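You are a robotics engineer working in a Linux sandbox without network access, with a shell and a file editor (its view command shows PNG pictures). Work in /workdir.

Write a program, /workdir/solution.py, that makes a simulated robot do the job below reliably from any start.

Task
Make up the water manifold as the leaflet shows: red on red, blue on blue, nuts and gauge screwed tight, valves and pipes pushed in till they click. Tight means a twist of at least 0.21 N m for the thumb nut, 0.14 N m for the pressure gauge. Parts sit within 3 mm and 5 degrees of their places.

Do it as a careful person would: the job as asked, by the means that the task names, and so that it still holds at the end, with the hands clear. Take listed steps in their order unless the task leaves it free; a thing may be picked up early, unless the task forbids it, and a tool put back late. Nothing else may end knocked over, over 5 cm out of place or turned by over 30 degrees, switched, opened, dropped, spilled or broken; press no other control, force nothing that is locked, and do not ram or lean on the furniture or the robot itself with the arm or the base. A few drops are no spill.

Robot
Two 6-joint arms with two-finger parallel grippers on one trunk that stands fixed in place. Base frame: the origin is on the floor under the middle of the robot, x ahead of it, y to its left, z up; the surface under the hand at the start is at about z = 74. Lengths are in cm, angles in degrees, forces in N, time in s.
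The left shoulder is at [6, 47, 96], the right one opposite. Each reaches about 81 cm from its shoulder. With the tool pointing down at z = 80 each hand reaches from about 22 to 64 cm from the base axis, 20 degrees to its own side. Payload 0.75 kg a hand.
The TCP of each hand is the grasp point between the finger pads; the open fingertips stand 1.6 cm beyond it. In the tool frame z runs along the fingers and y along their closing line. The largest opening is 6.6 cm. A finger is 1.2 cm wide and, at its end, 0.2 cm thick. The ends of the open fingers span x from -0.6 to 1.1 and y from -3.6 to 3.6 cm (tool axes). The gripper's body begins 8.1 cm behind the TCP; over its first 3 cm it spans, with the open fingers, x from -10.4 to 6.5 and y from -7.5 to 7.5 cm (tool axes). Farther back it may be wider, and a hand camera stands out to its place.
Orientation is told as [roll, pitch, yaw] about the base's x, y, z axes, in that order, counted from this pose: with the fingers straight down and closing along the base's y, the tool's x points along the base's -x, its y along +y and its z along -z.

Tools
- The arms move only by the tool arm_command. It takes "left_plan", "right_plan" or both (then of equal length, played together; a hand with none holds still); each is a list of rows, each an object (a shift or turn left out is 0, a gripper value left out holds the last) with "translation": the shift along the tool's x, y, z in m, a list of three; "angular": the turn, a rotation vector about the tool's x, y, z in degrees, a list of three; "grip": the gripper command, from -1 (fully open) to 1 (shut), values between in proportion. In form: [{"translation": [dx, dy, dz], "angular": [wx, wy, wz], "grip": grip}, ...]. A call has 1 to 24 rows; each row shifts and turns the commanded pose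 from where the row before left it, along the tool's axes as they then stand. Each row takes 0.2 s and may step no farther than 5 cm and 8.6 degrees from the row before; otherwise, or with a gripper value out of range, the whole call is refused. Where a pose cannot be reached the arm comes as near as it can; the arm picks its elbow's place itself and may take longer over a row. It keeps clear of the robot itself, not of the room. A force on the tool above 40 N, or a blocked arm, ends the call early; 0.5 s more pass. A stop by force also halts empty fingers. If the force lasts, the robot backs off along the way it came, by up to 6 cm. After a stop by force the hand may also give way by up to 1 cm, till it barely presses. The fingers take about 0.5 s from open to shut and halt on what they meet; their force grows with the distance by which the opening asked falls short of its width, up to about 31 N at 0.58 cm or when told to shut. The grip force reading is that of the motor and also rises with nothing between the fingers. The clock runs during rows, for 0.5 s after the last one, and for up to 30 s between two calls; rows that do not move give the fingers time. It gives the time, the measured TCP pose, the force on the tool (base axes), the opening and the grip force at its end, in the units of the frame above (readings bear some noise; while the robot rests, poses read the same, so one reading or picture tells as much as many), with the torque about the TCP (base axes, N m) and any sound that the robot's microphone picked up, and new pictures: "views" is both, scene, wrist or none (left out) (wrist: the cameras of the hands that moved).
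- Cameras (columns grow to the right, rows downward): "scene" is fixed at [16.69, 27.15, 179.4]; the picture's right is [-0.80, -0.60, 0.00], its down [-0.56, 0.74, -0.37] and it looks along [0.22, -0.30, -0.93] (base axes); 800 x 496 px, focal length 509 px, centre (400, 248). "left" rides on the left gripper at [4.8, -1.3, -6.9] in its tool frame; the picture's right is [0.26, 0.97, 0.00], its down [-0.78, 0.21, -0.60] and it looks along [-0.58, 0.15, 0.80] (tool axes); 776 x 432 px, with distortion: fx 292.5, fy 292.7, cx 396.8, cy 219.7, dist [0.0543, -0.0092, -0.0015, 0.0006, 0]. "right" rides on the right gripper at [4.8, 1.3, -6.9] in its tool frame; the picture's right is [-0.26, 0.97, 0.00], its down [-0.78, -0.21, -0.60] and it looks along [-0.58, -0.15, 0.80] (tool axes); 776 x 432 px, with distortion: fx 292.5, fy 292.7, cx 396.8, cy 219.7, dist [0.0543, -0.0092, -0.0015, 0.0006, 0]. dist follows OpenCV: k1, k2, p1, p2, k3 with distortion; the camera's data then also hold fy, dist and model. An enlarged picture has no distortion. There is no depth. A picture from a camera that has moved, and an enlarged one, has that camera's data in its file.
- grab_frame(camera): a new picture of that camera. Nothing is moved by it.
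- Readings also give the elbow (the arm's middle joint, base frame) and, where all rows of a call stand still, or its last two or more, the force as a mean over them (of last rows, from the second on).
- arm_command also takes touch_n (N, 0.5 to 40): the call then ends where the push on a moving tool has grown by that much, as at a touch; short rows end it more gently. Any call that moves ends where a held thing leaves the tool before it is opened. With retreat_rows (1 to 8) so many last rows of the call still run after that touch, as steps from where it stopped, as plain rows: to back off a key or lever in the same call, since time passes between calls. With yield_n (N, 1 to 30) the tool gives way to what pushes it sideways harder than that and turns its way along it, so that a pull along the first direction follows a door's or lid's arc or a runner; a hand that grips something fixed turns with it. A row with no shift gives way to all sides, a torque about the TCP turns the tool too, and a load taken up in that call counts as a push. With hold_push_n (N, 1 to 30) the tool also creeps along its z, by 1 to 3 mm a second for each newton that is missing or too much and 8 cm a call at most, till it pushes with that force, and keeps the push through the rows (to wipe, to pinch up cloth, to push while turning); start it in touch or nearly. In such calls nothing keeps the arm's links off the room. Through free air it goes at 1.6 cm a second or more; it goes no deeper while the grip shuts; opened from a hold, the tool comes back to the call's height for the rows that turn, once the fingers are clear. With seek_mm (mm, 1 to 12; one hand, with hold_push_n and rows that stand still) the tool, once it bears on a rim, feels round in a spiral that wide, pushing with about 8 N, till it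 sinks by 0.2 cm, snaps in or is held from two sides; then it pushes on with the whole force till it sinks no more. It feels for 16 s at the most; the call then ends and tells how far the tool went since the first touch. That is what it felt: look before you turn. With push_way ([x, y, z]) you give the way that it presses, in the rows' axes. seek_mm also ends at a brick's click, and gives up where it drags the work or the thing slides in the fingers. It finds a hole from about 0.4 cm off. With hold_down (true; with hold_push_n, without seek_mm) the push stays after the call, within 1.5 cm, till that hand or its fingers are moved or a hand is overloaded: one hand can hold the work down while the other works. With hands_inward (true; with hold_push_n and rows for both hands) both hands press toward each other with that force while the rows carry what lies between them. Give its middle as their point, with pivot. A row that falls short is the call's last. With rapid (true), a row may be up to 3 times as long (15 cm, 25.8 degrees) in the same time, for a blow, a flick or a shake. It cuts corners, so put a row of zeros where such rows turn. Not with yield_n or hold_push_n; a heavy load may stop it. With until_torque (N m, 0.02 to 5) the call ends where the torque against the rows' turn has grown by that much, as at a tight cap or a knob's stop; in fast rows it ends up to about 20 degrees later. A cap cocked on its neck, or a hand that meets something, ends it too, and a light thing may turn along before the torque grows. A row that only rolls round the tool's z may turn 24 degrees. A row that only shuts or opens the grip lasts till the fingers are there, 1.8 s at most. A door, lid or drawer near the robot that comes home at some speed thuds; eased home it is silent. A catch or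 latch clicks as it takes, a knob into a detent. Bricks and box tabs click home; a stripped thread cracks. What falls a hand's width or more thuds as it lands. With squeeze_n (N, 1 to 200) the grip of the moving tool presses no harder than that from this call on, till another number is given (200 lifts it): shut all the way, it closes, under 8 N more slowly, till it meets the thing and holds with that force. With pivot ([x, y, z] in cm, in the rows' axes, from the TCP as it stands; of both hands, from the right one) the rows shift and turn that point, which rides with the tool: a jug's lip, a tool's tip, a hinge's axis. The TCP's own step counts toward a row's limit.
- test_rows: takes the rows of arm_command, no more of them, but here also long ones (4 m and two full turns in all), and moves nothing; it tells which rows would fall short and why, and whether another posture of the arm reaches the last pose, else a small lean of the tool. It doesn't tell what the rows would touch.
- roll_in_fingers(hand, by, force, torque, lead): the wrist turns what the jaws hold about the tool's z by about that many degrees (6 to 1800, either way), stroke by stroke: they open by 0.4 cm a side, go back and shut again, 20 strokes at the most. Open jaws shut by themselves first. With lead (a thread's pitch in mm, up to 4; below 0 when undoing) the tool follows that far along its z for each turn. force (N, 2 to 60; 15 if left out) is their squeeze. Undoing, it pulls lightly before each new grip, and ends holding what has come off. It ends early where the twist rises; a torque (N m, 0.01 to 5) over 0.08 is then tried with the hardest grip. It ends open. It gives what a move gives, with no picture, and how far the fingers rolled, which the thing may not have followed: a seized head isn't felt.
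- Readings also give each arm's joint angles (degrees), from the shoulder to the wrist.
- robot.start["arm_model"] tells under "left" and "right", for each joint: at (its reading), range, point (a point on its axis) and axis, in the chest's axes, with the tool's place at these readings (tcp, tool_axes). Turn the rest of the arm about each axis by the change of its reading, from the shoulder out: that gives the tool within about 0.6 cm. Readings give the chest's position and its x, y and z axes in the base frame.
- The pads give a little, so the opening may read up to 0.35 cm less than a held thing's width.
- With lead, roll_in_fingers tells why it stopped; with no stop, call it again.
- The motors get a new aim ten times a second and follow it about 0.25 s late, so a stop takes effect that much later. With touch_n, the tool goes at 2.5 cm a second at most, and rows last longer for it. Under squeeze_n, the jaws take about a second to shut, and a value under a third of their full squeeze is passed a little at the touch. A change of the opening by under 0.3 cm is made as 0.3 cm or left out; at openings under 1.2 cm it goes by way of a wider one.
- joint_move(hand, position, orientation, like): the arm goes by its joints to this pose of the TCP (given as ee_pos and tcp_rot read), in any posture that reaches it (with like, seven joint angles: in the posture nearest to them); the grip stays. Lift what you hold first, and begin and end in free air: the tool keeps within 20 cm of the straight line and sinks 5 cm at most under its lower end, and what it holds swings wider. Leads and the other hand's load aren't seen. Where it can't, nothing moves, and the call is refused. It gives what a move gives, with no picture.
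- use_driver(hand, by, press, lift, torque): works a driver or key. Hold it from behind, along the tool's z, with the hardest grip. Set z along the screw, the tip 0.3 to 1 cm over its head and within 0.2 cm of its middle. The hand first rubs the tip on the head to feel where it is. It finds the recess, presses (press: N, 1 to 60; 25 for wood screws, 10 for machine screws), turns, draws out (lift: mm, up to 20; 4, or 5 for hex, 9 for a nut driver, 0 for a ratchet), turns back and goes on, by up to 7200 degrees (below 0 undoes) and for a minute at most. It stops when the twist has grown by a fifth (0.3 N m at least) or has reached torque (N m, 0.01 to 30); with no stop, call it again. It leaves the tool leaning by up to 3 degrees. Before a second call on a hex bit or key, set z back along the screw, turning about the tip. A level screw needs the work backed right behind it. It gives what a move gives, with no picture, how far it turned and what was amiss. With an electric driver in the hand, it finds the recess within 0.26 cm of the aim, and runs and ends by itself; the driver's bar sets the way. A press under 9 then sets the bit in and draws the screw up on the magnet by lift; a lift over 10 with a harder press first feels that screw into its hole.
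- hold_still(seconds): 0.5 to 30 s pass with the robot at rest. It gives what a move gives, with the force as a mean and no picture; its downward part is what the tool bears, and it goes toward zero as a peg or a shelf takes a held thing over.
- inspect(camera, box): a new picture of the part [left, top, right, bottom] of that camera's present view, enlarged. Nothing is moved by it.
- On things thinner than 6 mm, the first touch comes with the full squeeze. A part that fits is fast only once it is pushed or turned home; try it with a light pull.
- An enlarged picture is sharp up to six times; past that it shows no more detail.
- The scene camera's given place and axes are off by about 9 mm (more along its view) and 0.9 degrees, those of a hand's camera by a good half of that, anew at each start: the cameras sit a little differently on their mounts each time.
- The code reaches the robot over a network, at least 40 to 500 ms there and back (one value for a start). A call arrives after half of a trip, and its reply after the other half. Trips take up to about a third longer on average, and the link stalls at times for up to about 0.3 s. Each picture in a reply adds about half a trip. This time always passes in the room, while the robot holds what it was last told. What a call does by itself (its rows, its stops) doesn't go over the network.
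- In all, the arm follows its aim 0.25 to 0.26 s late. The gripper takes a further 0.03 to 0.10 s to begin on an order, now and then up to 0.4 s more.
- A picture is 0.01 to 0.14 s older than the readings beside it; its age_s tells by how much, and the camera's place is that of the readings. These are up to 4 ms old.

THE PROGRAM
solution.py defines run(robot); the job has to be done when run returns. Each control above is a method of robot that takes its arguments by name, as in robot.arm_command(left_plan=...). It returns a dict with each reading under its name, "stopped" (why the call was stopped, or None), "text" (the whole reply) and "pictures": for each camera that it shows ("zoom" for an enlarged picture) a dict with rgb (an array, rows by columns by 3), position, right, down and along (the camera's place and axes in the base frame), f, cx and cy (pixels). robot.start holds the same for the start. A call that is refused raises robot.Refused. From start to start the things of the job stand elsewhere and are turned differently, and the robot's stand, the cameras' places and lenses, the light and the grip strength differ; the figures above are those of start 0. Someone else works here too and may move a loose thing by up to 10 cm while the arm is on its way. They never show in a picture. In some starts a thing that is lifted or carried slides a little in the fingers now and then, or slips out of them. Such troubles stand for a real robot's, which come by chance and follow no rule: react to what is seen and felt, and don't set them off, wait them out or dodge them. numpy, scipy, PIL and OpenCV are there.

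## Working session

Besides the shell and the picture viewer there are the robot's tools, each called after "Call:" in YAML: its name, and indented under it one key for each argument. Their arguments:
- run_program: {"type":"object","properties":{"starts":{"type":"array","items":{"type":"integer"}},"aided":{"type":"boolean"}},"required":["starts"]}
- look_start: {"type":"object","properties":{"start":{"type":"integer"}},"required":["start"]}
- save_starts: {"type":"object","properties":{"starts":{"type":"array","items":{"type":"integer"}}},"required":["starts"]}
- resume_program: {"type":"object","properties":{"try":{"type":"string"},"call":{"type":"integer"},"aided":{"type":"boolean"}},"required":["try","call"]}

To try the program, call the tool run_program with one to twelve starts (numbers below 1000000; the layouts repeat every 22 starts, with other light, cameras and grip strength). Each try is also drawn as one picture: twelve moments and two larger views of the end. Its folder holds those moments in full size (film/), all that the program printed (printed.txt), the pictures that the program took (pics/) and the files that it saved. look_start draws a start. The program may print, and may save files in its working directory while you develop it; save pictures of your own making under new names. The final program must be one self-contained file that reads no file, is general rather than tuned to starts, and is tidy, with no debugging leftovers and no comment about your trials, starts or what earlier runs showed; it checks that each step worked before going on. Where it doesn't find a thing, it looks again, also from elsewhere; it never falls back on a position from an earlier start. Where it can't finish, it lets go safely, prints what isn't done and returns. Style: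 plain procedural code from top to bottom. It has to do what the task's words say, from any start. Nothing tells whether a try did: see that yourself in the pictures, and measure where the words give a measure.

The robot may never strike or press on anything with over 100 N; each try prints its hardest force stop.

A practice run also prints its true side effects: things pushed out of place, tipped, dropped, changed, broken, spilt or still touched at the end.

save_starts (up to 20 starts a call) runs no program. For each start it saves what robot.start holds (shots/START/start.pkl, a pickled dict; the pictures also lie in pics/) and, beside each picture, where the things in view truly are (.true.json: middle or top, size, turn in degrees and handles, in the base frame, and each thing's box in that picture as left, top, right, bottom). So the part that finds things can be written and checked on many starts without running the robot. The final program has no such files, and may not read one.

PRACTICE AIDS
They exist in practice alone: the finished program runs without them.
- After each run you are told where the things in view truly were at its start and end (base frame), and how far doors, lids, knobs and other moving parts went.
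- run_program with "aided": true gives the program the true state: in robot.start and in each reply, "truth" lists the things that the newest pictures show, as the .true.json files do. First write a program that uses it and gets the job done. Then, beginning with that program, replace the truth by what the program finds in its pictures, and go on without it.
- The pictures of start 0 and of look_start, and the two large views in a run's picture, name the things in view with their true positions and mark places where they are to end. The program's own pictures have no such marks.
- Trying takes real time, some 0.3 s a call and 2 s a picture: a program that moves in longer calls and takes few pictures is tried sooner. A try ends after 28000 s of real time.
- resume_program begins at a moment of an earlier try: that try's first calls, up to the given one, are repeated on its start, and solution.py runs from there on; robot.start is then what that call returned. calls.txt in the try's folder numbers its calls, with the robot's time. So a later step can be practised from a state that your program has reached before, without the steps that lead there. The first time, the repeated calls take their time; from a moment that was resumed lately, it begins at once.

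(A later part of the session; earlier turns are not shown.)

```bash
cd /workdir && cat src/l_*.py src/m_*.py src/g_*.py
```

```text
# ---------------------------------------------------------------- sliding the board into reach

FRICTION_RADIUS, REGRIP_COST = 14.0, 9.0
POCKETS, LATTICE = grid_over((-STUD_X, STUD_X), (-ROW_Y, ROW_Y), 0), np.array([1.25, 1.25, 5.0])


def board_poses(states):
    return np.array([flat_pose(x, y, TABLE, yaw) for x, y, yaw in states])


def board_clearance(job, poses):
    """The gap between the board and the trays or the table's front, at each of these poses."""
    corners = spread_out(poses, grid_over((-16.5, 16.5), (-10, 10), 0))
    gaps = [SIDE[tray.colour] * apply(inverse(tray.pose), corners)[..., 1] - 20.2 for tray in of_kind(job, 'tray')]
    return np.min([*gaps, corners[..., 0] - front_line(job) + 9], (0, 2))


def seat_costs(job, seat, poses):
    """How awkward it is to fill a seat, for each of these poses of the board."""
    grasps, part = grasps_of(seat.kind, seat.colour), make_thing(seat.kind, seat.colour)
    clear = own_clearance(part, np.eye(4), grasps.tools) > 0.04
    holds, places = grasps.tools[clear], [make_place(Record(pose=at), seat.at, seat=seat) for at in poses]
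    placing = np.array([[place_costs(None, arm, part, place, holds).min(0) for arm in job.arms] for place in places])
    picks = [[grasp_costs(None, arm, other, other.pose, grasps.spins[:, None] @ holds).min(0) for arm in job.arms]
             for other in parts_for(job, seat)]
    fetching = np.min(picks + [np.full(placing.shape[1:], REGRASP_COST * (1.5 if seat.kind in ('valve', 'pipe') else 4))], 0)
    costs = (placing + fetching + grasps.costs[clear]).min((1, 2))
    return np.minimum(costs + (placing[..., can_screw(holds)].min((1, 2)) if seat.kind in TIGHT else 0), 200)


def crowding_costs(job, poses):
    return 5 * np.maximum(2 - board_clearance(job, poses), 0) ** 2


def working_costs(job, poses):
    """How awkward the whole job is, for each of these poses of the board."""
    return 1.5 * sum(seat_costs(job, seat, poses) for seat in job.seats)


def slide_moves(job, states, shape):
    """The moves between the lattice's poses that a hand on one pocket can make: from, to and their costs.

    The fingers can hardly twist the board, so it has to turn as its friction makes it trail behind the hand.
    """
    poses, cells = board_poses(states), np.indices(shape).reshape(3, -1).T
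    pockets, moves = spread_out(poses, POCKETS), []
    away = np.min([norm((pockets - arm.shoulder)[..., :2], axis=-1) for arm in job.arms], 0)
    effort = 1 + (np.maximum(away - 52, 0) / 3) ** 2 + 2 * crowding_costs(job, poses)[:, None]
    levers = pockets - poses[:, None, :3, 3]
    for step in [np.array(step) for step in product(range(-2, 3), repeat=3) if step > (0, 0, 0)]:
        starts = np.flatnonzero(((cells + step >= 0) & (cells + step < shape))[:, :2].all(1))
        ends = np.ravel_multi_index((cells[starts] + step).T, shape, mode='wrap')
        move = step * LATTICE * (1, 1, np.radians(FRICTION_RADIUS))
        twist = np.abs(move[2] - np.cross(levers[starts] + levers[ends], move)[..., 2] / 2 / FRICTION_RADIUS) / norm(move)
        costs = 0.05 * norm(move) * (effort[starts] + effort[ends]) * (1 + (twist / 0.1) ** 2)
        row, pocket = np.nonzero((twist < 0.2) & (away[starts] < 63) & (away[ends] < 63))
        moves.append((starts[row] + pocket * len(states), ends[row] + pocket * len(states), costs[row, pocket]))
    return moves


def plan_slides(job):
    """For a lattice of board poses, held at each pocket or free: the cost left to a good working place, and the next node."""
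    corner = np.array([front_line(job), np.mean([centre_of(tray)[1] for tray in of_kind(job, 'tray')]), 0])
    axes = [corner[0] + np.arange(3, 36, LATTICE[0]), corner[1] + np.arange(-12.5, 13, LATTICE[1]), np.arange(-180, 180, LATTICE[2])]
    states, shape = grid_over(*axes), [len(axis) for axis in axes]
    poses, count = board_poses(states), len(states)
    samples = [corner[0] + np.array([5.5, 8, 10.5, 13]), corner[1] + np.array([-2.5, 0, 2.5]), np.arange(-180, 181, 15)]
    tried = board_poses(grid_over(*samples))
    roomy, costs = board_clearance(job, tried) > -2, np.full(len(tried), 400.0)
    costs[roomy] = working_costs(job, tried[roomy])
    final = interpn(samples, costs.reshape(4, 3, -1), states, bounds_error=False, fill_value=1e4) + crowding_costs(job, poses)
    free, goal = np.arange(count) + len(POCKETS) * count, (len(POCKETS) + 1) * count
    links = slide_moves(job, states, shape) + [(free, np.full(count, goal), final)]
    links += [(free, np.arange(count) + pocket * count, np.full(count, REGRIP_COST / 2)) for pocket in range(len(POCKETS))]
    starts, ends, weights = map(np.concatenate, zip(*links))
    left, onward = dijkstra(csr_matrix((weights, (starts, ends)), (goal + 1, goal + 1)), False, goal, return_predecessors=True)
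    return Record(states=states, poses=poses, left=left, onward=onward)


def slides_ahead(slides, board, pocket):
    """The cost that is left with a hold on this pocket, the board's way to its place, and the part of it that is for this hold."""
    offsets, count = slides.states - np.r_[board.pose[:2, 3], yaw_of(board.pose)], len(slides.states)
    nodes = [pocket * count + norm(wrap(offsets) / LATTICE, axis=1).argmin()]
    while slides.onward[nodes[-1]] >= 0:
        nodes.append(slides.onward[nodes[-1]])
    layers, cells = np.divmod(np.array(nodes[1:-1], int), count)
    return slides.left[nodes[0]], slides.poses[cells], slides.poses[cells[np.logical_and.accumulate(layers == pocket)]]


def in_the_way(job, board, path):
    """The loose parts that the board would run into."""
    return [thing for thing in standing(job) if thing.kind in RESTS and root_of(thing).kind != 'tray'
            and (np.abs(spread_out(inverse(path), box_corners(thing)))[..., :2] < board.shape.high[:2] + 2.5).all(-1).any()]


def next_slide(job, slides, board):
    """The arm and the hold on a pocket with which to slide the board on; None once that is not worth it."""
    room, grasps, options = room_without(job, board), grasps_of('board', None), []
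    here = (working_costs(job, board.pose[None]) + crowding_costs(job, board.pose[None]))[0]
    for pocket, point in enumerate(POCKETS):
        left, path, stretch = slides_ahead(slides, board, pocket)
        near = norm((grasps.tools[:, :3, 3] - point)[:, :2], axis=1) < 2
        for arm in job.arms * bool(len(stretch) and left + REGRIP_COST / 2 < here):
            costs = np.array([grasp_costs(None, arm, board, at, grasps.tools[near]) for at in [board.pose, *stretch]])
            totals = np.where(np.logical_and.accumulate(np.isfinite(costs)), np.minimum(costs, 20), 25).mean(0)
            totals += 0.3 * grasp_costs(room, arm, board, board.pose, grasps.tools[near])
            totals += grasps.costs[near] + np.where(np.isfinite(costs[1]), 0, np.inf) + job.doubt * job.random.random()
            options.append(Record(cost=left + totals.min(), part=board, arm=arm, hold=grasps.tools[near][totals.argmin()],
                                  spin=np.eye(4), room=room, pocket=pocket, path=path))
    best = min(options, key=lambda option: option.cost, default=None)
    say('slide?', board.pose[:2, 3], yaw_of(board.pose), 'here', here, best and (best.arm.name, best.pocket, round(best.cost), best.path[-1][:2, 3], round(yaw_of(best.path[-1]))))  #dbg
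    return best if best and np.isfinite(best.cost) else None


def flattened(at):
    return flat_pose(*at[:2, 3], 0, yaw_of(at))


def drag_board(job, slides, route):
    """Slides the gripped board along its way, a short stretch and a look at a time, as far as this hold serves."""
    arm, board = route.arm, route.part
    for _ in range(14):
        hold = flattened(inverse(board.pose) @ tool_pose(arm) @ inverse(route.hold)) @ route.hold
        stretch = slides_ahead(slides, board, route.pocket)[2][:3]
        path = list(takewhile(lambda at: np.isfinite(grasp_costs(route.room, arm, board, at, route.hold[None])[0]), stretch))
        debug('drag', board.pose[:2, 3], yaw_of(board.pose), 'slip', base_twist(route.hold, hold), len(stretch), len(path), arm.width, board_clearance(job, board.pose[None]))  #dbg
        if not path or max(np.divide(gap(hold, route.hold), (0.9, 14))) > 1:
            return
        stations = [joints_to_read(arm, at @ hold) for at in [board.pose, *path]]
        reply = follow(job, arm, np.concatenate([np.linspace(a, b, 3)[1:] for a, b in zip(stations, stations[1:])]), free=False)
        board.pose = shifted(flattened(tool_pose(arm) @ inverse(hold)), Z * TABLE)
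        look_at(job, arm, board, (0.4, 0.4, 0, 0, 0, 2.5))
        debug('  dragged', base_twist(path[-1], board.pose), joint_lag(arm) - arm.bias)  #dbg
        if reply['short'] or len(stretch) < 2:
            return


def place_board(job):
    """Slides the empty board to where the arms reach it well, after stowing the loose parts that are in its way."""
    board, slides = of_kind(job, 'board')[0], plan_slides(job)
    for _ in range(24):
        route = next_slide(job, slides, board)
        lying = [part for part in standing(job) if part.kind in SUNK and is_lying(part)]
        blocking = in_the_way(job, board, route.path) if route else []
        if stow(job, without(lying, blocking) + blocking):
            continue
        if blocking:
            raise Setback(f'the {name_of(blocking[0])} is in the way of the board')
        if not route:
            break
        if approach(job, route):
            grip(job, route)
            drag_board(job, slides, route)
            open_and_rise(job, route.arm)
            look_at(job, route.arm, board)
    job.board_placed = True


def stow(job, parts):
    """Moves the part that is easiest to move into a hole of a tray, or on top of one; tells whether one could be moved."""
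    options = []
    for part in parts:
        places = free_holes(job, part) or [place for place in flat_rests(job, room_without(job, part), part) if place.base.kind == 'tray']
        for place in places:
            place.cost += 6 * (part.colour not in (None, place.base.colour))
        options.append((plan_route(job, part, places, True).cost, part, places))
    cost, part, places = min(options, key=lambda option: option[0], default=(np.inf, None, None))
    if np.isfinite(cost):
        carry(job, [part], places)
    return np.isfinite(cost)


# ---------------------------------------------------------------- the job

MOST_SETBACKS_IN_A_ROW, MOST_SETBACKS = 9, 40


def open_and_rise(job, arm):
    """Takes the load off the hand, opens it a little and lifts it clear."""
    follow(job, arm, [arm.joints], free=False)
    set_opening(job, arm, min(arm.width + 1.4, OPEN) if arm.width > 1 else 0)
    glide(job, arm, raised(arm, tool_pose(arm), 4), step=0.8)


def put_aside(job, arm):
    """Puts the held part in a free hole, down on clear ground, or else back where it was taken."""
    part = arm.held
    glide(job, arm, raised(arm, tool_pose(arm), 3), step=0.8)
    set_opening(job, arm, 0, squeeze_n=200)
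    still_held(arm)
    room = make_room(standing(job))
    places = free_holes(job, part) * (job.doubt < 4) + flat_rests(job, room, part)
    choice = best_place(arm, Record(room=room, hold=inverse(arm.hold), places=places, left=[place.cost for place in places]))
    place, spin = choice or (arm.origin, np.eye(4))
    if place.depth and job.doubt < 6:
        put(job, arm, place, spin)
        return
    travel(job, arm, raised(arm, tool_over(arm, place, spin, place.depth), 1 + SAG_MARGIN))
    settle(job, arm, tool_over(arm, place, spin, place.depth + 0.8), 0.15)
    lower(job, arm, place, spin, -0.5)
    let_go(job, arm, place)


def clear_hands(job):
    """Empties both hands safely and parks them out of the scene camera's way."""
    for arm in job.arms:
        if arm.held and arm.held.base is None and job.doubt < 10:
            put_aside(job, arm)
        if gap(tool_pose(arm), parking_pose(arm))[0] > 6:
            if arm.held and arm.held.base is None:
                lose(arm.held)
            arm.held = None
            open_and_rise(job, arm)
            park(job, arm)


def start_job(robot):
    job = Record(robot=robot, arms=[make_arm(robot.start, name) for name in ('left', 'right')], things=make_things(),
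                 seats=make_seats(), random=np.random.default_rng(0), doubt=0, camera=None, heard='', board_placed=False)
    for arm in job.arms:
        arm.command = parking_pose(arm)
        angles = Rotation.from_matrix(arm.command[:3, :3] @ TOOL_DOWN).as_euler('xyz', True)
        take_readings(job, robot.joint_move(hand=arm.name, position=arm.command[:3, 3].tolist(), orientation=angles.tolist()))
    return job


def next_seat(job):
    """The seat to work on: one that is begun, else the one farthest from the arms, or another if that goes badly."""
    def nearness(seat):
        return not seat.part, -min(norm(pose_of(place_of(job, seat))[:3, 3] - arm.shoulder) for arm in job.arms)

    seats = sorted(open_seats(job), key=nearness)
    return seats[job.doubt // 6 % len(seats)]


def work(job):
    """Looks at the whole table, then goes on with the leaflet's steps till all are done or one goes wrong."""
    clear_hands(job)
    survey(job)
    say('survey; lost', [name_of(thing) for thing in job.things if thing.lost])  #dbg
    if of_kind(job, 'board')[0].lost:
        raise Setback('the board is not seen')
    for arm in job.arms:
        if not arm.has_bearings:
            get_bearings(job, arm)
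    for kind in {seat.kind for seat in open_seats(job)} if job.board_placed else RESTS:
        if any(thing.lost for thing in of_kind(job, kind)):
            search_with_hands(job, kind)
    if not job.board_placed:
        save_state(job)  #dbg
        place_board(job)
        return
    while open_seats(job):
        save_state(job)  #dbg
        seat = next_seat(job)
        fill(job, seat)
        job.doubt *= not seat.done


def run(robot):
    job = start_job(robot)
    for _ in range(MOST_SETBACKS):
        try:
            finished = not open_seats(job)
            work(job)
            if finished and not open_seats(job):
                break
        except Exception as setback:
            say('SETBACK', setback if isinstance(setback, Setback) else 'CRASH ' + repr(setback) + __import__('traceback').format_exc())  #dbg
            print(f'Trying again: {setback}')
            for arm in job.arms:
                arm.failures, arm.target = arm.failures[-12:] + [arm.target] * (arm.target is not None), None
            job.doubt += 2
            if job.doubt >= 2 * MOST_SETBACKS_IN_A_ROW:
                break
    try:
        job.doubt = 6
        clear_hands(job)
    except Exception as setback:
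        print(f'The hands could not be cleared: {setback}')
    missing = [name_of(seat) for seat in job.seats if not seat.done]
    print('Not done: ' + ', '.join(missing) if missing else 'The manifold is made up.')
# ---------------------------------------------------------------- free space

CELL = 0.25
# The boxes of the gripper's body in the tool's frame: rail, camera, motor block and wrist.
HAND_BOXES = (((-2.2, 2.2), (-7.5, 7.5), (-9.3, -6.7)), ((2.2, 6.3), (-2.3, 2.3), (-8.7, -6.5)),
              ((-10.4, -2), (-2.4, 2.4), (-13, -8.7)), ((-3.2, 3.2), (-3.2, 3.2), (-23, -9.3)))
# Balls round the hand (x, y, z in the tool's frame, and radius) that the robot keeps off its own stand.
GUARD_BALLS = np.array([(0, 0, 0, 7.3), (0, 0, -9, 9.3), (-8, 0, -11, 6.1), (0, 0, -20, 6.5)])


def box_corners(thing):
    return apply(thing.pose, list(product(*zip(thing.shape.low, thing.shape.high))))


def make_room(things):
    """The things' heights as seen from above and, at each level, how far each spot lies beside what is higher."""
    things = [thing for thing in things if thing.kind != 'table']
    corners = np.concatenate([box_corners(thing) for thing in things] or [np.zeros((1, 3))])
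    origin = np.r_[corners.min(0)[:2] - 5, TABLE]
    tops = np.full(((corners.max(0) + 5 - origin)[:2] / CELL).astype(int), TABLE)
    for thing in things:
        cells = ((box_corners(thing) - origin)[:, :2] / CELL).astype(int)
        x, y = np.mgrid[cells[:, 0].min():cells[:, 0].max() + 1, cells[:, 1].min():cells[:, 1].max() + 1].reshape(2, -1)
        eye = centre_of(thing) + Z * 400
        rays = unit(np.c_[origin[:2] + (np.c_[x, y] + 0.5) * CELL, np.full(len(x), eye[2] - 400)] - eye)
        tops[x, y] = np.maximum(tops[x, y], eye[2] + cast([thing], eye, rays)[0] * rays[:, 2])
    beside = [np.zeros(tops.shape, np.uint8)]
    for level in np.arange(TABLE, tops.max() + 2 * CELL, CELL):
        free = cv2.distanceTransform((tops < level + 0.05).astype(np.uint8), cv2.DIST_L2, 5)
        beside.append((np.clip(free, 0.5, 25) * 10 - 5).astype(np.uint8))
    return Record(origin=origin, tops=tops, beside=np.array(beside))


def top_at(room, points):
    cells = np.clip(((points[..., :2] - room.origin[:2]) / CELL).astype(int), 0, np.array(room.tops.shape) - 1)
    return room.tops[cells[..., 0], cells[..., 1]]


def clearance(room, points, radii=0.0):
    """The least sideways gap between balls at these points and the things in the room; 0 or less where they touch."""
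    cells = (points - room.origin) / CELL
    cells[..., 2] += 1 - radii / CELL
    x, y, z = (np.clip(cells[..., axis].astype(int), 0, size - 1) for axis, size in enumerate(np.roll(room.beside.shape, -1)))
    return (room.beside[z, x, y] * (CELL / 10) - radii).min(-1)


def spread_out(poses, points):
    """The points as they lie at each of the poses."""
    return points @ np.swapaxes(poses[..., :3, :3], -1, -2) + poses[..., None, :3, 3]


def finger_section(z):
    """The least and greatest x of a finger, and its inner and outer face, at these z."""
    return [np.interp(-z, -FINGER[:, 0], column) for column in FINGER[:, 1:].T]


@cache
def hand_balls():
    """Points all over the shut hand in the tool's frame, each with a radius and with the way it moves as the hand opens."""
    rows = []
    for z in np.r_[np.arange(1.6, -2.0, -0.5), np.arange(-2.2, -7.5, -0.9)]:
        x0, x1, inner, outer = finger_section(z)
        rows += [(x, side * y, z, max(0, -0.05 * z), side / 2) for x in np.linspace(x0, x1, 4) for y in (inner, outer) for side in (-1, 1)]
    for limits in HAND_BOXES:
        axes = [np.linspace(low + 0.3, high - 0.3, int((high - low) / 1.9) + 2) for low, high in limits]
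        rows += [(*point, 0.8, 0) for point in product(*axes) if any(value in axis[[0, -1]] for value, axis in zip(point, axes))]
    return np.array(rows)


def hand_clearance(room, tools, openings):
    """The gap between the room's things and the hand, at each of these tool poses."""
    balls = hand_balls()
    spread = tools[:, None, :3, 1] * np.reshape(openings, (-1, 1, 1)) * balls[:, 4:]
    return clearance(room, spread_out(tools, balls[:, :3]) + spread, balls[:, 3])


def arm_clearance(room, arm, tools, openings):
    """The gap between the room's things and the hand with its forearm."""
    wrists = tools[:, :3, 3] - HAND_LENGTH * tools[:, :3, 2]
    forearms = wrists[:, None] + unit(arm.shoulder - wrists)[:, None] * np.arange(0, 25, 4)[:, None]
    return np.minimum(hand_clearance(room, tools, openings), clearance(room, forearms, 3.5))


def stand_clearance(arm, tools):
    """The gap between the hand and the robot's stand, which is a beam with a column under the shoulder."""
    x, y, z = np.moveaxis(spread_out(tools, GUARD_BALLS[:, :3]) - arm.shoulder, -1, 0)
    beam = np.hypot(np.maximum(x - 9.2, 0), np.maximum(z + 15.1, 0))
    column = np.hypot(np.maximum(np.hypot(x, y) - 7.2, 0), np.maximum(z + 6, 0))
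    return (np.minimum(beam, column) - GUARD_BALLS[:, 3]).min(-1)


@cache
def skin_of(kind, colour):
    """Points all over a thing, in its own frame."""
    points = np.concatenate([outline_points(make_thing(kind, colour), eye)[0] for eye in 300 * np.eye(3)])
    return points[np.unique(np.round(points / 0.6), axis=0, return_index=True)[1]]
```

```bash
cd /workdir && cat src/h_*.py
```

```text
# ---------------------------------------------------------------- where the hands truly are

OFFSETS, SAG, MOUNT, FRAME, LOCAL = slice(0, 6), slice(6, 8), slice(8, 14), slice(14, 20), slice(20, 26)
ERROR_SPREAD = np.array([1.0, 1.0, 1.2, 2.8, 1.5, 2.8, 0.3, 0.5, 0.3, 0.3, 0.5, 0.35, 0.35, 0.35,
                         1.2, 1.2, 0.5, 0.2, 0.2, 0.6, 0.07, 0.07, 0.07, 0.15, 0.15, 0.15])
# For each joint: how far its friction holds it back, how much that scatters, and how much a load changes it (degrees).
PLAY, LAG_SCATTER = np.array([0.11, 1.15, 0.28, 0.12, 0.22, 0.12]), np.array([0.07, 0.12, 0.17, 0.12, 0.14, 0.13])
LAG_CHANGE = np.array([0.1, 1.2, 0.5, 0.2, 0.25, 0.1])
STIFFNESS = np.array([0.75, 2.3, 4.2, 1.36, 0.65, 0.18])  # N m per degree
TABLE_FRAME = pose((45, 0, TABLE))
OPEN, SEEN = 6.6, 0.45
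FEET = {'header': [(-STUD_X, 0, 0), (STUD_X, 0, 0)], 'bar': [(0, -2, 0), (0, 2, 0)]}


class Setback(Exception):
    """A step did not work out."""


def read_pose(reply, name):
    return pose(reply[name + '_ee_pos'], Rotation.from_euler('xyz', reply[name + '_tcp_rot'], True).as_matrix() @ TOOL_DOWN)


def lag_doubt(share):
    return (share * LAG_CHANGE)[:, None, None] ** 2 * np.diag([1, 0.08])


def make_arm(start, name):
    """An arm: its readings, its commanded pose, its joints' friction and the errors of its readings."""
    shoulder, read = np.add(start['chest position'], start['arm_model'][name]['point'][1]), read_pose(start, name)
    return Record(name=name, side=np.sign(shoulder[1]), shoulder=shoulder, read=read, command=read,
                  joints=backward(shoulder, read)[0], width=start[name + '_gripper_width'],
                  mount=inverse(read) @ make_view(start['pictures'][name]).pose,
                  bias=np.zeros(6), play=PLAY.copy(), lag_covariance=lag_doubt(1.0),
                  errors=np.zeros(len(ERROR_SPREAD)), covariance=np.diag(ERROR_SPREAD ** 2), held=None, hold=None,
                  origin=None, target=None, failures=[], has_bearings=False)


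def joint_errors(joints, errors):
    """How far the joints stand from their readings: a fixed offset, and a sag that grows with the reach."""
    upper, forearm = np.sin(np.radians([joints[1] + UPPER_BEND, joints[1] + joints[2]]))
    return errors[OFFSETS] + np.r_[0, errors[SAG] * (1.5 * upper + forearm - 1.8, forearm - 1), 0, 0, 0]


def tool_at(arm, joints, errors):
    tool = forward(arm.shoulder, joints + joint_errors(joints, errors))[0]
    return about(TABLE_FRAME, errors[FRAME]) @ tool @ twist_pose(errors[LOCAL])


def tool_pose(arm):
    return tool_at(arm, arm.joints, arm.errors)


def camera_pose(arm, errors):
    return tool_at(arm, arm.joints, errors) @ arm.mount @ twist_pose(errors[MOUNT])


def true_joints(arm, tools):
    """The true joint angles that bring the tool to these poses, and the reach that is left."""
    return backward(arm.shoulder, inverse(about(TABLE_FRAME, arm.errors[FRAME])) @ tools @ inverse(twist_pose(arm.errors[LOCAL])))


def joints_to_read(arm, tool):
    joints = true_joints(arm, tool)[0]
    return joints - joint_errors(joints, arm.errors)


def take_readings(job, reply):
    job.heard += str(reply.get('heard') or '')
    for arm in job.arms:
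        arm.read, arm.width = read_pose(reply, arm.name), reply[arm.name + '_gripper_width']
        before, arm.joints = arm.joints, backward(arm.shoulder, arm.read)[0]
        fading = np.ones(len(arm.errors))
        fading[LOCAL] = np.exp(-norm(arm.joints - before) / 30)
        arm.errors = arm.errors * fading
        arm.covariance = arm.covariance * np.outer(fading, fading) + np.diag((1 - fading ** 2) * ERROR_SPREAD ** 2)
        if arm.held:
            arm.held.pose = tool_pose(arm) @ arm.hold


def learn_errors(arm, view, camera, frame, things, freedoms, others, wide):
    """Fits the things to a hand camera's view and corrects the arm's errors by it (a Kalman filter).

    camera gives that camera's pose among the things for any errors.
    """
    view.pose = camera(arm.errors)
    nudged = [camera(arm.errors + 0.01 * nudge) @ inverse(view.pose) for nudge in np.eye(len(arm.errors))]
    slope = np.array([pose_twist(inverse(frame) @ move @ frame) / 0.01 for move in nudged]).T
    expected = slope @ arm.covariance @ slope.T
    unsure = bool((np.sqrt(np.diag(expected)) > np.repeat([0.2, 0.4], 3)).any())
    result = fit(view, things, [freedom(things, frame, np.linalg.cholesky(expected))] + freedoms, others, [0] * unsure + wide)
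    result.good = result.count > 60 and result.share > SEEN
    if result.good:
        gain = arm.covariance @ slope.T @ inverse(expected)
        left = 0.9 * result.covariance + 0.1 * inverse(inverse(expected) + np.diag([1e2] * 3 + [25.0] * 3))
        arm.errors = arm.errors + gain @ pose_twist(inverse(frame) @ inverse(result.moves[0]) @ frame)
        arm.covariance = arm.covariance + gain @ (left - expected) @ gain.T
        view.pose = inverse(result.moves[0]) @ view.pose
    return result


def fingers_of(arm, tool, kind='finger'):
    return [make_thing(kind, side, tool @ pose(Y * side * arm.width / 2)) for side in (-1, 1)]


def hand_view(job, arm):
    return make_view(send(job, arm, [arm.command], views='wrist')['pictures'][arm.name])


def calibrate_camera(job, arm):
    """Finds how the hand camera sits on its mount from the fingertips in its picture."""
    tips = fingers_of(arm, np.eye(4), 'fingertip')
    return learn_errors(arm, hand_view(job, arm), lambda errors: arm.mount @ twist_pose(errors[MOUNT]), np.eye(4),
                        tips, [], [], []).good


def standing(job):
    return [thing for thing in without(job.things, [arm.held for arm in job.arms]) if not is_lost(thing)]


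def group_of(job, thing):
    """The thing and all that rests on it."""
    resting = without([other for other in job.things if other.base is thing], [arm.held for arm in job.arms])
    return [thing] + [member for other in resting for member in group_of(job, other)]


def room_without(job, thing):
    return make_room(without(standing(job), group_of(job, thing)))


def top_down(job):
    """The things on the table, each before those that rest on it."""
    return [member for thing in standing(job) if thing.base is None for member in group_of(job, thing) if member.kind != 'table']


def move_group(job, thing, move):
    for member in group_of(job, thing):
        member.pose = move @ member.pose


def slack_of(thing):
    """How far a thing may lie from where it was seen last: shifts and turns about its middle."""
    if thing.kind in (*BASES, 'header', 'bar'):
        return np.array([0.25, 0.25, 0, 0, 0, 2.0 if thing.kind == 'bar' else 0.6])
    if thing.pose[2, 2] < 0.9:
        return np.array([0.3, 0.3, 0.05, 3.0, 3.0, 3.0])
    tilt, rise = 0.8 * (thing.kind != 'nut'), 0.1 * bool(thing.seat and not thing.seat.done)
    return np.array([0.25, 0.25, rise, tilt, tilt, 5.0 * (thing.kind == 'valve')])


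def look(job, arm, focus=()):
    """Takes a picture with the hand camera and corrects the hand's pose by it, and the places of the things in focus.

    focus lists things with their slack, each before those that rest on it. Gives the view with the share of all
    edges that were found, and with that share for each thing in focus.
    """
    view, things, tool = hand_view(job, arm), standing(job), tool_pose(arm)
    arm.covariance[LOCAL, LOCAL] += np.diag(ERROR_SPREAD[LOCAL] ** 2) / 3
    loose, slacks = top_down(job), {id(thing): slack for thing, slack in focus}
    freedoms = [freedom(group_of(job, thing), pose(centre_of(thing)), slacks.get(id(thing), 0.35 * slack_of(thing)))
                for thing in loose]
    result = learn_errors(arm, view, lambda errors: camera_pose(arm, errors), tool, things, freedoms,
                          fingers_of(arm, tool) + [arm.held] * bool(arm.held), [1 + index_of(loose, thing) for thing, _ in focus])
    if arm.held:
        arm.held.pose = tool_pose(arm) @ arm.hold
    debug('look', result.count, result.share, base_twist(tool, tool_pose(arm)))  #dbg
    snap(view, [Record(shape=t.shape, pose=inverse(result.moves[0]) @ p) for t, p in zip(things, result.poses)], fingers_of(arm, tool_pose(arm)) + [arm.held] * bool(arm.held))  #dbg
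    view.share, view.shares = result.share * result.good, []
    for thing, _ in focus:
        group = [index_of(things, other) for other in group_of(job, thing)]
        count = result.counts[group].sum()
        view.shares.append(result.shares[group] @ result.counts[group] / count if result.good and count >= 15 else 0.0)
        found = inverse(result.moves[0]) @ result.poses[group[0]]
        debug('  focus', thing.kind, count, view.shares[-1], base_twist(thing.pose, found))  #dbg
        if min(view.shares) > SEEN:
            move_group(job, thing, found @ inverse(thing.pose))
    return view


def see_held(job, arm, view, slack=1.0):
    """Finds how the part sits between the fingers; gives the share of its edges that were found."""
    tool, part = tool_pose(arm), arm.held
    view.pose = camera_pose(arm, arm.errors)
    spread = np.c_[np.diag([0.15, 0.03, 0.15, 0.5, 2.5, 0.5]), np.r_[0, 0, 0, 2.5 * arm.hold[:3, :3] @ GRIP[part.kind][2]]]
    spread = np.linalg.cholesky(spread @ spread.T) * slack
    result = fit(view, [part], [freedom([part], tool @ pose(PAD), spread)], standing(job) + fingers_of(arm, tool), [0])
    share = result.share * (result.count >= 15)
    debug('held', result.count, share, pose_twist(inverse(tool @ pose(PAD)) @ result.moves[0] @ tool @ pose(PAD)))  #dbg
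    if share > SEEN:
        part.pose, arm.hold = result.poses[0], inverse(tool) @ result.poses[0]
    snap(view, [part], standing(job) + fingers_of(arm, tool), 'h')  #dbg
    return share


# ---------------------------------------------------------------- moving the hands

def forget_command(arm):
    """Goes on from the measured pose after the robot has changed the commanded one by itself."""
    arm.command, arm.bias, arm.lag_covariance = arm.read, np.zeros(6), lag_doubt(1.0) + np.diag([0.3, 0])


def send(job, arm, commands, grip=None, **options):
    """Plays commanded poses as rows, till their end or a stop."""
    rows = []
    for command in commands:
        twist = base_twist(arm.command, command)
        count = int(max(norm(twist[:3]) / 4.9, norm(twist[3:]) / 8.4) / (3 if options.get('rapid') else 1)) + 1
        for _ in range(count):
            before, arm.command = arm.command, twisted(arm.command, twist / count)
            step = pose_twist(inverse(before) @ arm.command)
            rows.append({'translation': (step[:3] / 100).tolist(), 'angular': step[3:].tolist()})
    if grip is not None:
        rows[0]['grip'] = grip
    for first in range(0, len(rows), 24):
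        reply = job.robot.arm_command(**{arm.name + '_plan': rows[first:first + 24]}, **options)
        take_readings(job, reply)
        reply['short'] = bool(reply['stopped']) or any('out of reach' in key for key in reply)
        if reply['short']:
            forget_command(arm)
            break
    return reply


def joint_lag(arm):
    return backward(arm.shoulder, arm.command)[0] - arm.joints


def follow(job, arm, path, free=True, **options):
    """Moves through joint readings. Each joint is commanded ahead by as much as its friction holds it back."""
    start, way, commands = arm.joints, np.zeros(6), []
    for before, joints in zip([start, *path], path):
        way = np.clip(way + (joints - before) / 0.12, -1, 1)
        commands.append(forward(arm.shoulder, np.clip(joints + arm.bias + way * arm.play, JOINT_LOW, JOINT_HIGH))[0])
    reply = send(job, arm, commands + commands[-1:], **options)
    arm.lag_covariance = arm.lag_covariance + lag_doubt(min(0.05 + np.abs(arm.joints - start).max() / 40, 1))
    if free and not reply['short']:
        debug('  lag', arm.name[0], arm.joints.round(0), way.round(0), joint_lag(arm), arm.bias, arm.held and arm.held.kind)  #dbg
        learn_lag(arm, way)
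    return reply


def learn_lag(arm, way):
    """Corrects each joint's sag and friction by how far it stayed behind its command (a Kalman filter)."""
    slope = np.c_[np.ones(6), way] * (np.abs(way) > 0.9)[:, None]
    across = np.einsum('jab,jb->ja', arm.lag_covariance, slope)
    gain = across / ((across * slope).sum(1) + LAG_SCATTER ** 2)[:, None]
    change = gain * (joint_lag(arm) - arm.bias - way * arm.play)[:, None]
    arm.bias, arm.play = arm.bias + change[:, 0], np.clip(arm.play + change[:, 1], 0.4 * PLAY, 2 * PLAY)
    arm.lag_covariance = arm.lag_covariance - gain[:, :, None] * across[:, None]


def eased(count):
    """Fractions of a way that start and end gently."""
    return 0.5 - 0.5 * np.cos(np.pi * np.arange(1, count + 1) / count)


def glide(job, arm, goal, step=1.5, **options):
    """Moves the tool along a straight line."""
    start = tool_pose(arm)
    twist = base_twist(start, goal)
    count = int(max(norm(twist[:3]) / step, norm(twist[3:]) / (3 * step))) + 1
    return follow(job, arm, [joints_to_read(arm, twisted(start, twist * share)) for share in eased(count)], **options)


def miss_of(arm, goal):
    """How far the hand, or the foot of the part in it, is from a goal in cm; height and turn count for less."""
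    tool, points = tool_pose(arm), apply(arm.hold, FEET.get(arm.held.kind, [(0, 0, 0)])) if arm.held else PAD[None]
    offsets = (apply(tool, points) - apply(goal, points)) * (1, 1, 0.4)
    return np.hypot(norm(offsets, axis=1).max(), gap(tool, goal)[1] / 15)


def settle(job, arm, goal, tolerance):
    """Glides to a goal and corrects what the readings show to be missing."""
    for _ in range(4):
        if miss_of(arm, goal) < tolerance:
            break
        glide(job, arm, goal)
        debug('  settle', miss_of(arm, goal), base_twist(goal, tool_pose(arm)))  #dbg


def grip_for(width):
    return float(np.clip(1 - 2 * width / OPEN, -1, 1))


def set_opening(job, arm, width, **options):
    return send(job, arm, [arm.command], grip=grip_for(width), **options)


def raised(arm, tool, rise):
    """The tool's pose so much higher, drawn in toward the shoulder as far as the reach asks."""
    wrist = tool[:3, 3] - HAND_LENGTH * tool[:3, 2] - arm.shoulder
    allowed = np.sqrt(max(max(norm(wrist), 56) ** 2 - (wrist[2] + rise) ** 2, 400))
    return shifted(tool, np.r_[min(allowed - norm(wrist[:2]), 0) * unit(wrist[:2]), rise])


def load_clearance(room, arm, tools, opening):
    """The gap between the room's things and the hand with what it holds."""
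    gaps = arm_clearance(room, arm, tools, opening)
    if arm.held:
        gaps = np.minimum(gaps, clearance(room, spread_out(tools @ arm.hold, skin_of(arm.held.kind, arm.held.colour)), 0.2))
    return gaps


def paced(path, tools):
    """A path of joint readings cut into rows that start and end gently."""
    lengths = np.r_[0, np.cumsum([max(np.divide(gap(a, b), (3.0, 7.5))) + 1e-6 for a, b in zip(tools, tools[1:])])]
    count = int(lengths[-1]) + 4
    speeds = np.minimum(np.minimum(np.arange(count), np.arange(count)[::-1]) + 0.5, 3)
    return np.array([np.interp(np.cumsum(speeds) / speeds.sum() * lengths[-1], lengths, column) for column in path.T]).T


def way_over(room, arm, goal):
    """The lowest way up, across and down to a tool pose that keeps well clear of the room's things."""
    start = tool_pose(arm)
    for height in max(start[2, 3], goal[2, 3]) + np.arange(0, 33, 3.0):
        up, down = (np.unwrap([joints_to_read(arm, raised(arm, end, rise)) for rise in np.linspace(0, height - end[2, 3], 8)],
                              period=360, axis=0) for end in (start, goal))
        path = np.clip(np.r_[up, np.linspace(up[-1], down[-1], 40), down[::-1]], JOINT_LOW + 2, JOINT_HIGH - 2)
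        tools = np.array([tool_at(arm, joints, arm.errors) for joints in path])
        gaps = load_clearance(room, arm, tools, arm.width)
        if load_clearance(room, arm, pose(Z * -2.0) @ tools[8:-8], arm.width).min() > 2.0 and gaps.min() > min(gaps[0], gaps[-1], 1) - 0.3:
            return paced(path, tools)
    raise Setback('no clear way for the arm was found')


def still_held(arm):
    if arm.held and arm.width < min(width_for(arm.held.kind, inverse(arm.hold)), GRIP[arm.held.kind][0]) - 0.6:
        part, arm.held = arm.held, None
        lose(part)
        raise Setback(f'the {name_of(part)} slipped out of the fingers')


def travel(job, arm, goal):
    room = make_room(standing(job))
    for _ in range(3):
        reply = follow(job, arm, way_over(room, arm, goal))
        still_held(arm)
        if not reply['short']:
            return
    raise Setback('the arm was stopped on its way')


def parking_pose(arm):
    azimuth = 60 * arm.side
    return pose(arm.shoulder + turn(Z * azimuth) @ (18, 0, 5), tool_rotation(azimuth))


def park(job, arm):
    if gap(tool_pose(arm), parking_pose(arm))[0] > 6:
        travel(job, arm, parking_pose(arm))
    arm.target = None
```

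View /workdir/view/a.png

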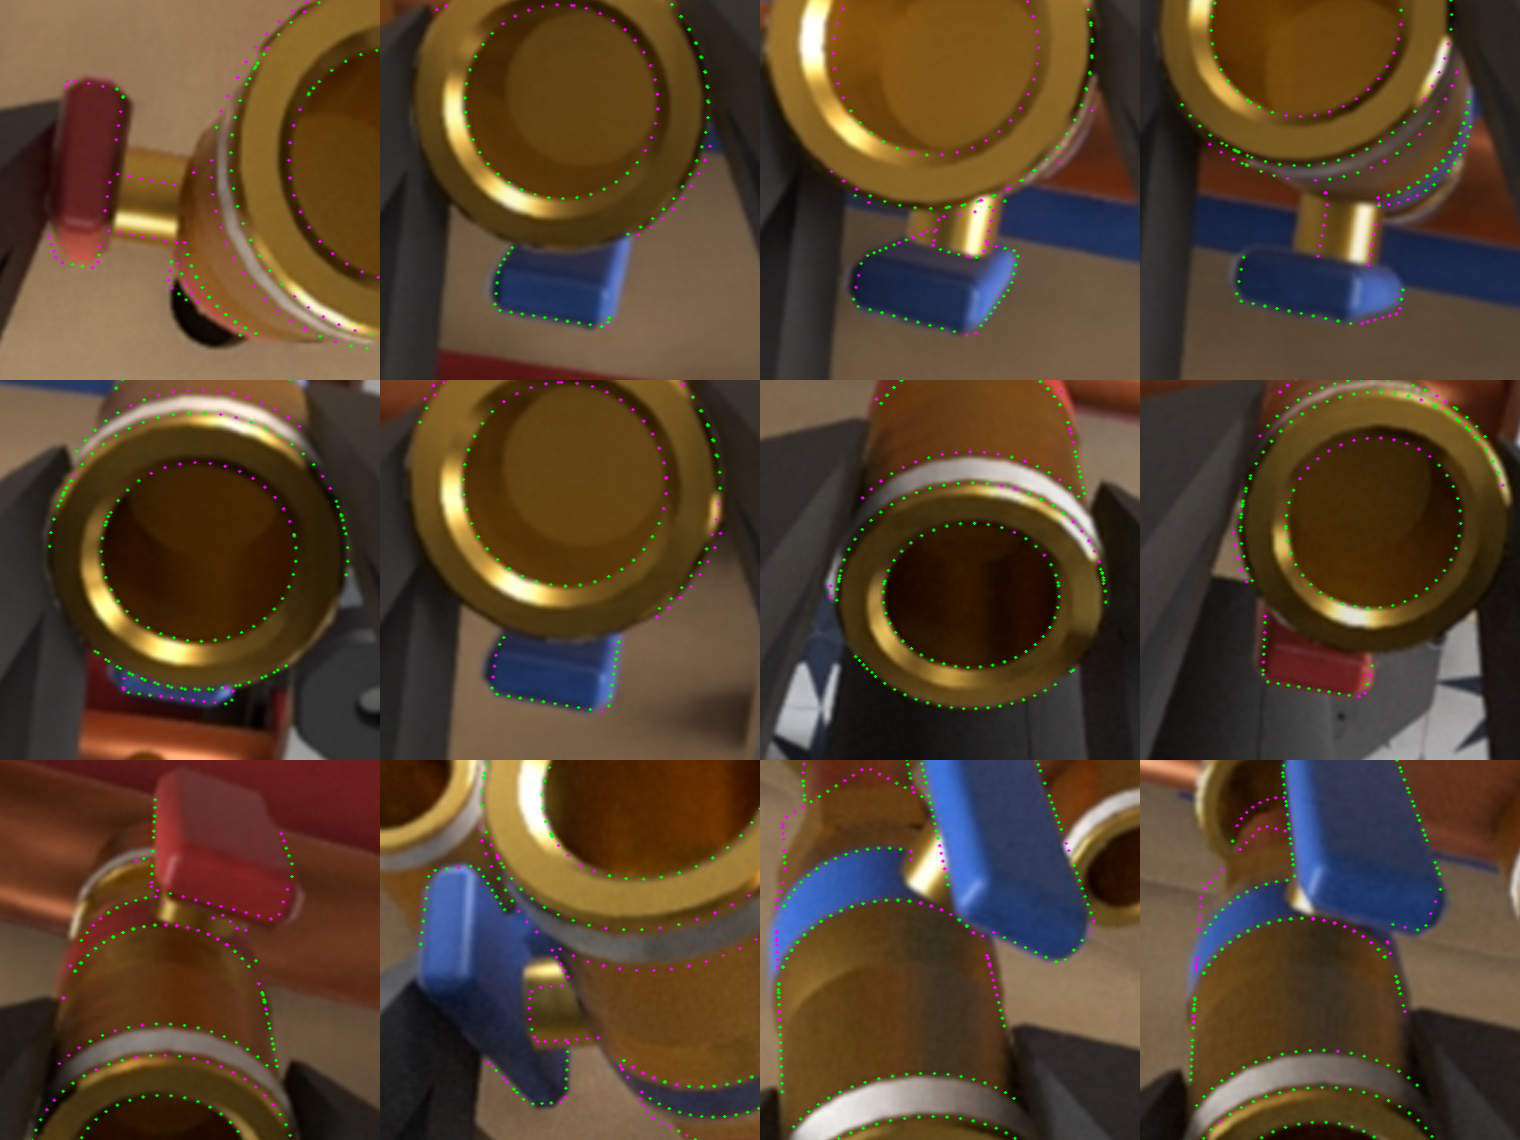

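```bash
cd /workdir && cat src/e_fit.py | sed -n 95,217p; cat dev/n1.py; cat dev/vy.py; ls -t /tmp/*.py | head -5
```

```text
def pixel_motion(view, points, frame):
    """How far each point moves in the picture for a unit of each shift and turn about the frame."""
    local = apply(inverse(view.pose), points)
    by_point = np.zeros((len(points), 2, 3))
    by_point[:, 0, 0] = by_point[:, 1, 1] = 1
    by_point[:, :, 2] = -local[:, :2] / local[:, 2:]
    by_point = by_point * (view.f / local[:, 2, None, None]) @ view.pose[:3, :3].T
    turns = [np.radians(np.cross(axis, points - frame[:3, 3])) for axis in frame[:3, :3].T]
    return np.concatenate([by_point @ frame[:3, :3], by_point @ np.stack(turns, 2)], 2)


def gradient_images(view, pixels, margin, blur):
    """The smoothed colour gradients around the pixels, scaled so that a full step reads 1, and their corner."""
    low = np.maximum(pixels.min(0) - margin, 0).astype(int)
    high = (pixels.max(0) + margin + 2).astype(int)
    smooth = cv2.GaussianBlur(view.features[low[1]:high[1], low[0]:high[0]], (0, 0), blur)
    scale = 2.5 * np.hypot(blur, 0.9) / 2
    return [cv2.Sobel(smooth, cv2.CV_32F, *order, ksize=1, scale=scale) for order in ((1, 0), (0, 1))], low


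def edge_strength(gradients, corner, pixels, normals, weights):
    """How much the picture looks like the expected edge at pixels (edges by trials by 2)."""
    across = sum(look_up(image, pixels - corner) * normals[:, axis, None, None].astype(np.float32)
                 for axis, image in enumerate(gradients))
    return np.einsum('ntc,nc->nt', across, weights)


def search(view, edges, members, free):
    """The amount of a freedom that lays its things' edges best on the picture, by narrowing random trials."""
    chosen = np.flatnonzero(members[edges.owner])
    size = free.spread.shape[1]
    if len(chosen) < 12:
        return np.zeros(size)
    chosen = chosen[np.linspace(0, len(chosen) - 1, min(260, len(chosen))).astype(int)]
    pixels, normals, weights = edges.pixels[chosen], edges.normals[chosen], edges.weights[chosen]
    motion = pixel_motion(view, edges.points[chosen], free.frame) @ free.spread
    random = np.random.default_rng(0)
    reach = np.sqrt(np.median((motion ** 2).sum((1, 2))))
    trials, blur = random.normal(size=(400 * size, size)), reach / 3.5
    trials[0] = 0
    while True:
        blur = max(blur, 1.0)
        gradients, corner = gradient_images(view, pixels, 3 * reach + 8, blur)
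        moved = pixels[:, None] + np.einsum('nij,tj->nti', motion, trials, optimize=True)
        strength = edge_strength(gradients, corner, moved, normals, weights)
        score = np.clip(strength, -0.15, 0.6).mean(0) - 0.004 * (trials ** 2).sum(1)
        best = trials[np.argsort(-score)[:25]]
        if blur <= 1.0:
            return best[0]
        blur /= 1.45
        sharpness = np.einsum('nij,nik->jk', motion, motion) / len(motion) / (0.7 * blur) ** 2 + 5 * np.eye(size)
        trials = np.r_[best, np.repeat(best, 24, 0) + random.multivariate_normal(np.zeros(size), inverse(sharpness), 600)]


def edge_offsets(view, edges, reach):
    """For each edge point, the offsets along its normal at which the picture has such an edge, and their strengths."""
    offsets = np.arange(-reach - 0.5, reach + 0.6, 0.5)
    gradients, corner = gradient_images(view, edges.pixels, reach + 6, 0.8)
    line = edges.pixels[:, None] + offsets[None, :, None] * edges.normals[:, None]
    strength = edge_strength(gradients, corner, line, edges.normals, edges.weights)
    before, middle, after = strength[:, :-2], strength[:, 1:-1], strength[:, 2:]
    peak = (middle >= before) & (middle > after) & (middle > 0.2)
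    fine = 0.25 * (before - after) / np.minimum(before - 2 * middle + after, -1e-6)
    return offsets[1:-1] + np.where(peak, fine, 0), np.where(peak, np.minimum(middle, 0.8), 0)


def freedom(things, frame, spread):
    """Things that may move as one body; spread holds the likely shifts and turns about the frame."""
    spread = np.diag(spread) if np.ndim(spread) == 1 else spread
    return Record(things=things, frame=frame, spread=spread[:, spread.any(0)])


def fit(view, things, freedoms, others=(), wide=(), most=1500):
    """Moves the things within their freedoms, the first outermost, till their edges fit the view.

    The freedoms listed in wide are searched first. The result tells each freedom's move and what stays uncertain
    of the first, and for each thing its pose, the number of its edge points in view and the share that was found.
    """
    members = np.array([[any(thing is member for member in free.things) for thing in things] for free in freedoms])
    ends = np.cumsum([free.spread.shape[1] for free in freedoms])
    parts = [slice(end - free.spread.shape[1], end) for end, free in zip(ends, freedoms)]
    amount, normal = np.zeros(ends[-1]), np.eye(ends[-1])
    counts, found = np.zeros(len(things)), np.zeros(len(things))

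    def placed():
        moves = [about(free.frame, free.spread @ amount[part]) for free, part in zip(freedoms, parts)]
        poses = np.array([thing.pose for thing in things])
        for move, inside in zip(moves[::-1], members[::-1]):
            poses[inside] = move @ poses[inside]
        return moves, poses

    def edges_now():
        return visible_edges(view, [Record(shape=thing.shape, pose=at) for thing, at in zip(things, placed()[1])], others, most)

    for index in wide:
        amount[parts[index]] = search(view, edges_now(), members[index], freedoms[index])
    for widths in ((3.0, 2.0, 1.5, 1.0), (1.5, 1.0, 0.8, 0.8)):
        edges = edges_now()
        if len(edges.points) < 12:
            break
        offsets, strengths = edge_offsets(view, edges, 2.5 * widths[0])
        slope = np.zeros((len(offsets), len(amount)))
        for free, part, inside, move in zip(freedoms, parts, members[:, edges.owner], placed()[0]):
            frame = pose(apply(move, free.frame[:3, 3]), free.frame[:3, :3])
            motion = pixel_motion(view, edges.points[inside], frame) @ free.spread
            slope[inside, part] = np.einsum('ni,nij->nj', edges.normals[inside], motion)
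        change = np.zeros(len(amount))
        flaw = MODEL_FLAW * view.f / norm(edges.points - view.pose[:3, 3], axis=1, keepdims=True)
        for width in np.hypot(np.repeat(widths, 2)[:, None, None], flaw):
            match = strengths * np.exp(-0.5 * ((offsets - (slope @ change)[:, None]) / width) ** 2)
            match /= (match.sum(1, keepdims=True) + 0.08) * (2 * width) ** 2
            normal = slope.T @ (slope * match.sum(1)[:, None]) + np.eye(len(amount))
            change = np.linalg.solve(normal, slope.T @ (match * offsets).sum(1) - amount)
        amount += change
        hit = ((np.abs(offsets - (slope @ change)[:, None]) < 1.2 + flaw) & (strengths > 0)).any(1)
        counts, found = np.bincount(edges.owner, minlength=len(things)), np.bincount(edges.owner, hit, len(things))
    moves, poses = placed()
    spread = freedoms[0].spread
    return Record(moves=moves, poses=poses, counts=counts, shares=found / np.maximum(counts, 1), count=counts.sum(),
                  share=found.sum() / max(counts.sum(), 1), strain=norm(amount[parts[0]]),
                  covariance=spread @ inverse(normal)[parts[0], parts[0]] @ spread.T)


exec(open('/workdir/dev/lib2.py').read())
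def cases(run):
    f=open(glob.glob(f'runs/{run}*/cases.pkl')[0],'rb')
    while True:
        try: yield pickle.load(f)
        except EOFError: return
@cache
def pic_paths(run):
    log=pickle.load(open(glob.glob(f'runs/{run}*/log.pkl')[0],'rb'))
    ps=sorted([p for p in glob.glob(f'runs/{run}*/pics/*.png') if ('left' in p or 'right' in p) and '/000_' not in p],key=lambda p:int(os.path.basename(p).split('_')[0]))
    ns=[n for n,(a,k,r) in enumerate(log,1) if k.get('views')=='wrist']
    assert len(ps)==len(ns),(len(ps),len(ns))
    return dict(zip(ns,ps))
def case_view(run,n,vpose):
    p=pic_paths(run)[n]; j=json.load(open(p[:-4]+'.json'))
    v=make_view(dict(j,rgb=np.array(Image.open(p).convert('RGB')))); v.pose=vpose; return v
def case(run,n,more=None):
    for c in cases(run):
        if c[0]==n and c[1]==more: return case_view(run,n,c[2]),[make_thing(*t) for t in c[3]],[make_thing(*t) for t in c[4]],c[5]
import pickle,sys,glob,re,numpy as np
for d in sorted(sum([glob.glob(f'/workdir/runs/{p}*') for p in sys.argv[1:]],[])):
    log=pickle.load(open(d+'/log.pkl','rb')); board=None; hist={}
    for n,(name,k,r) in enumerate(log,1):
        T=r.get('truth') or []
        board=next((t for t in T if 'board' in t['name']),board)
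        for t in T:
            if 'valve' in t['name'] and abs(t['foot_top_z'][0]-80)<.25:
                a=np.radians(board['yaw']); o=np.subtract(t['centre'],board['centre'])
                key=(round((o[0]*np.cos(a)+o[1]*np.sin(a)+2.9)/5.8),int(-o[0]*np.sin(a)+o[1]*np.cos(a)>0))
                e=int((t['yaw']-board['yaw']+180)%360-180); h=hist.setdefault(key,[])
                if not h or h[-1][1]!=e: h.append((n,e))
    L=open(d+'/debug.txt').read()
    puts=[(int(m[1]),float(m[2].split()[-1])) for m in re.finditer(r'#(\d+) \S+ == put \w+ valve \w+ \[(.*?)\]',L)]
    sw=[(int(m[1]),float(m[2])) for m in re.finditer(r'#(\d+) \S+ swivel (\S+)',L)]
    if hist: print(d[14:])
    for key,h in sorted(hist.items(),key=lambda kv:kv[1][0]):
        p=min([q for q in puts if q[0]>=h[0][0]] or [(0,0)])
        print('  ',key,h[:7],'| swivel',[s for s in sw if p[0]-16<s[0]<=p[0]],'put',p)
/tmp/a.py
/tmp/q1.py
/tmp/e2.py
/tmp/s2.py
/tmp/s1.py
```

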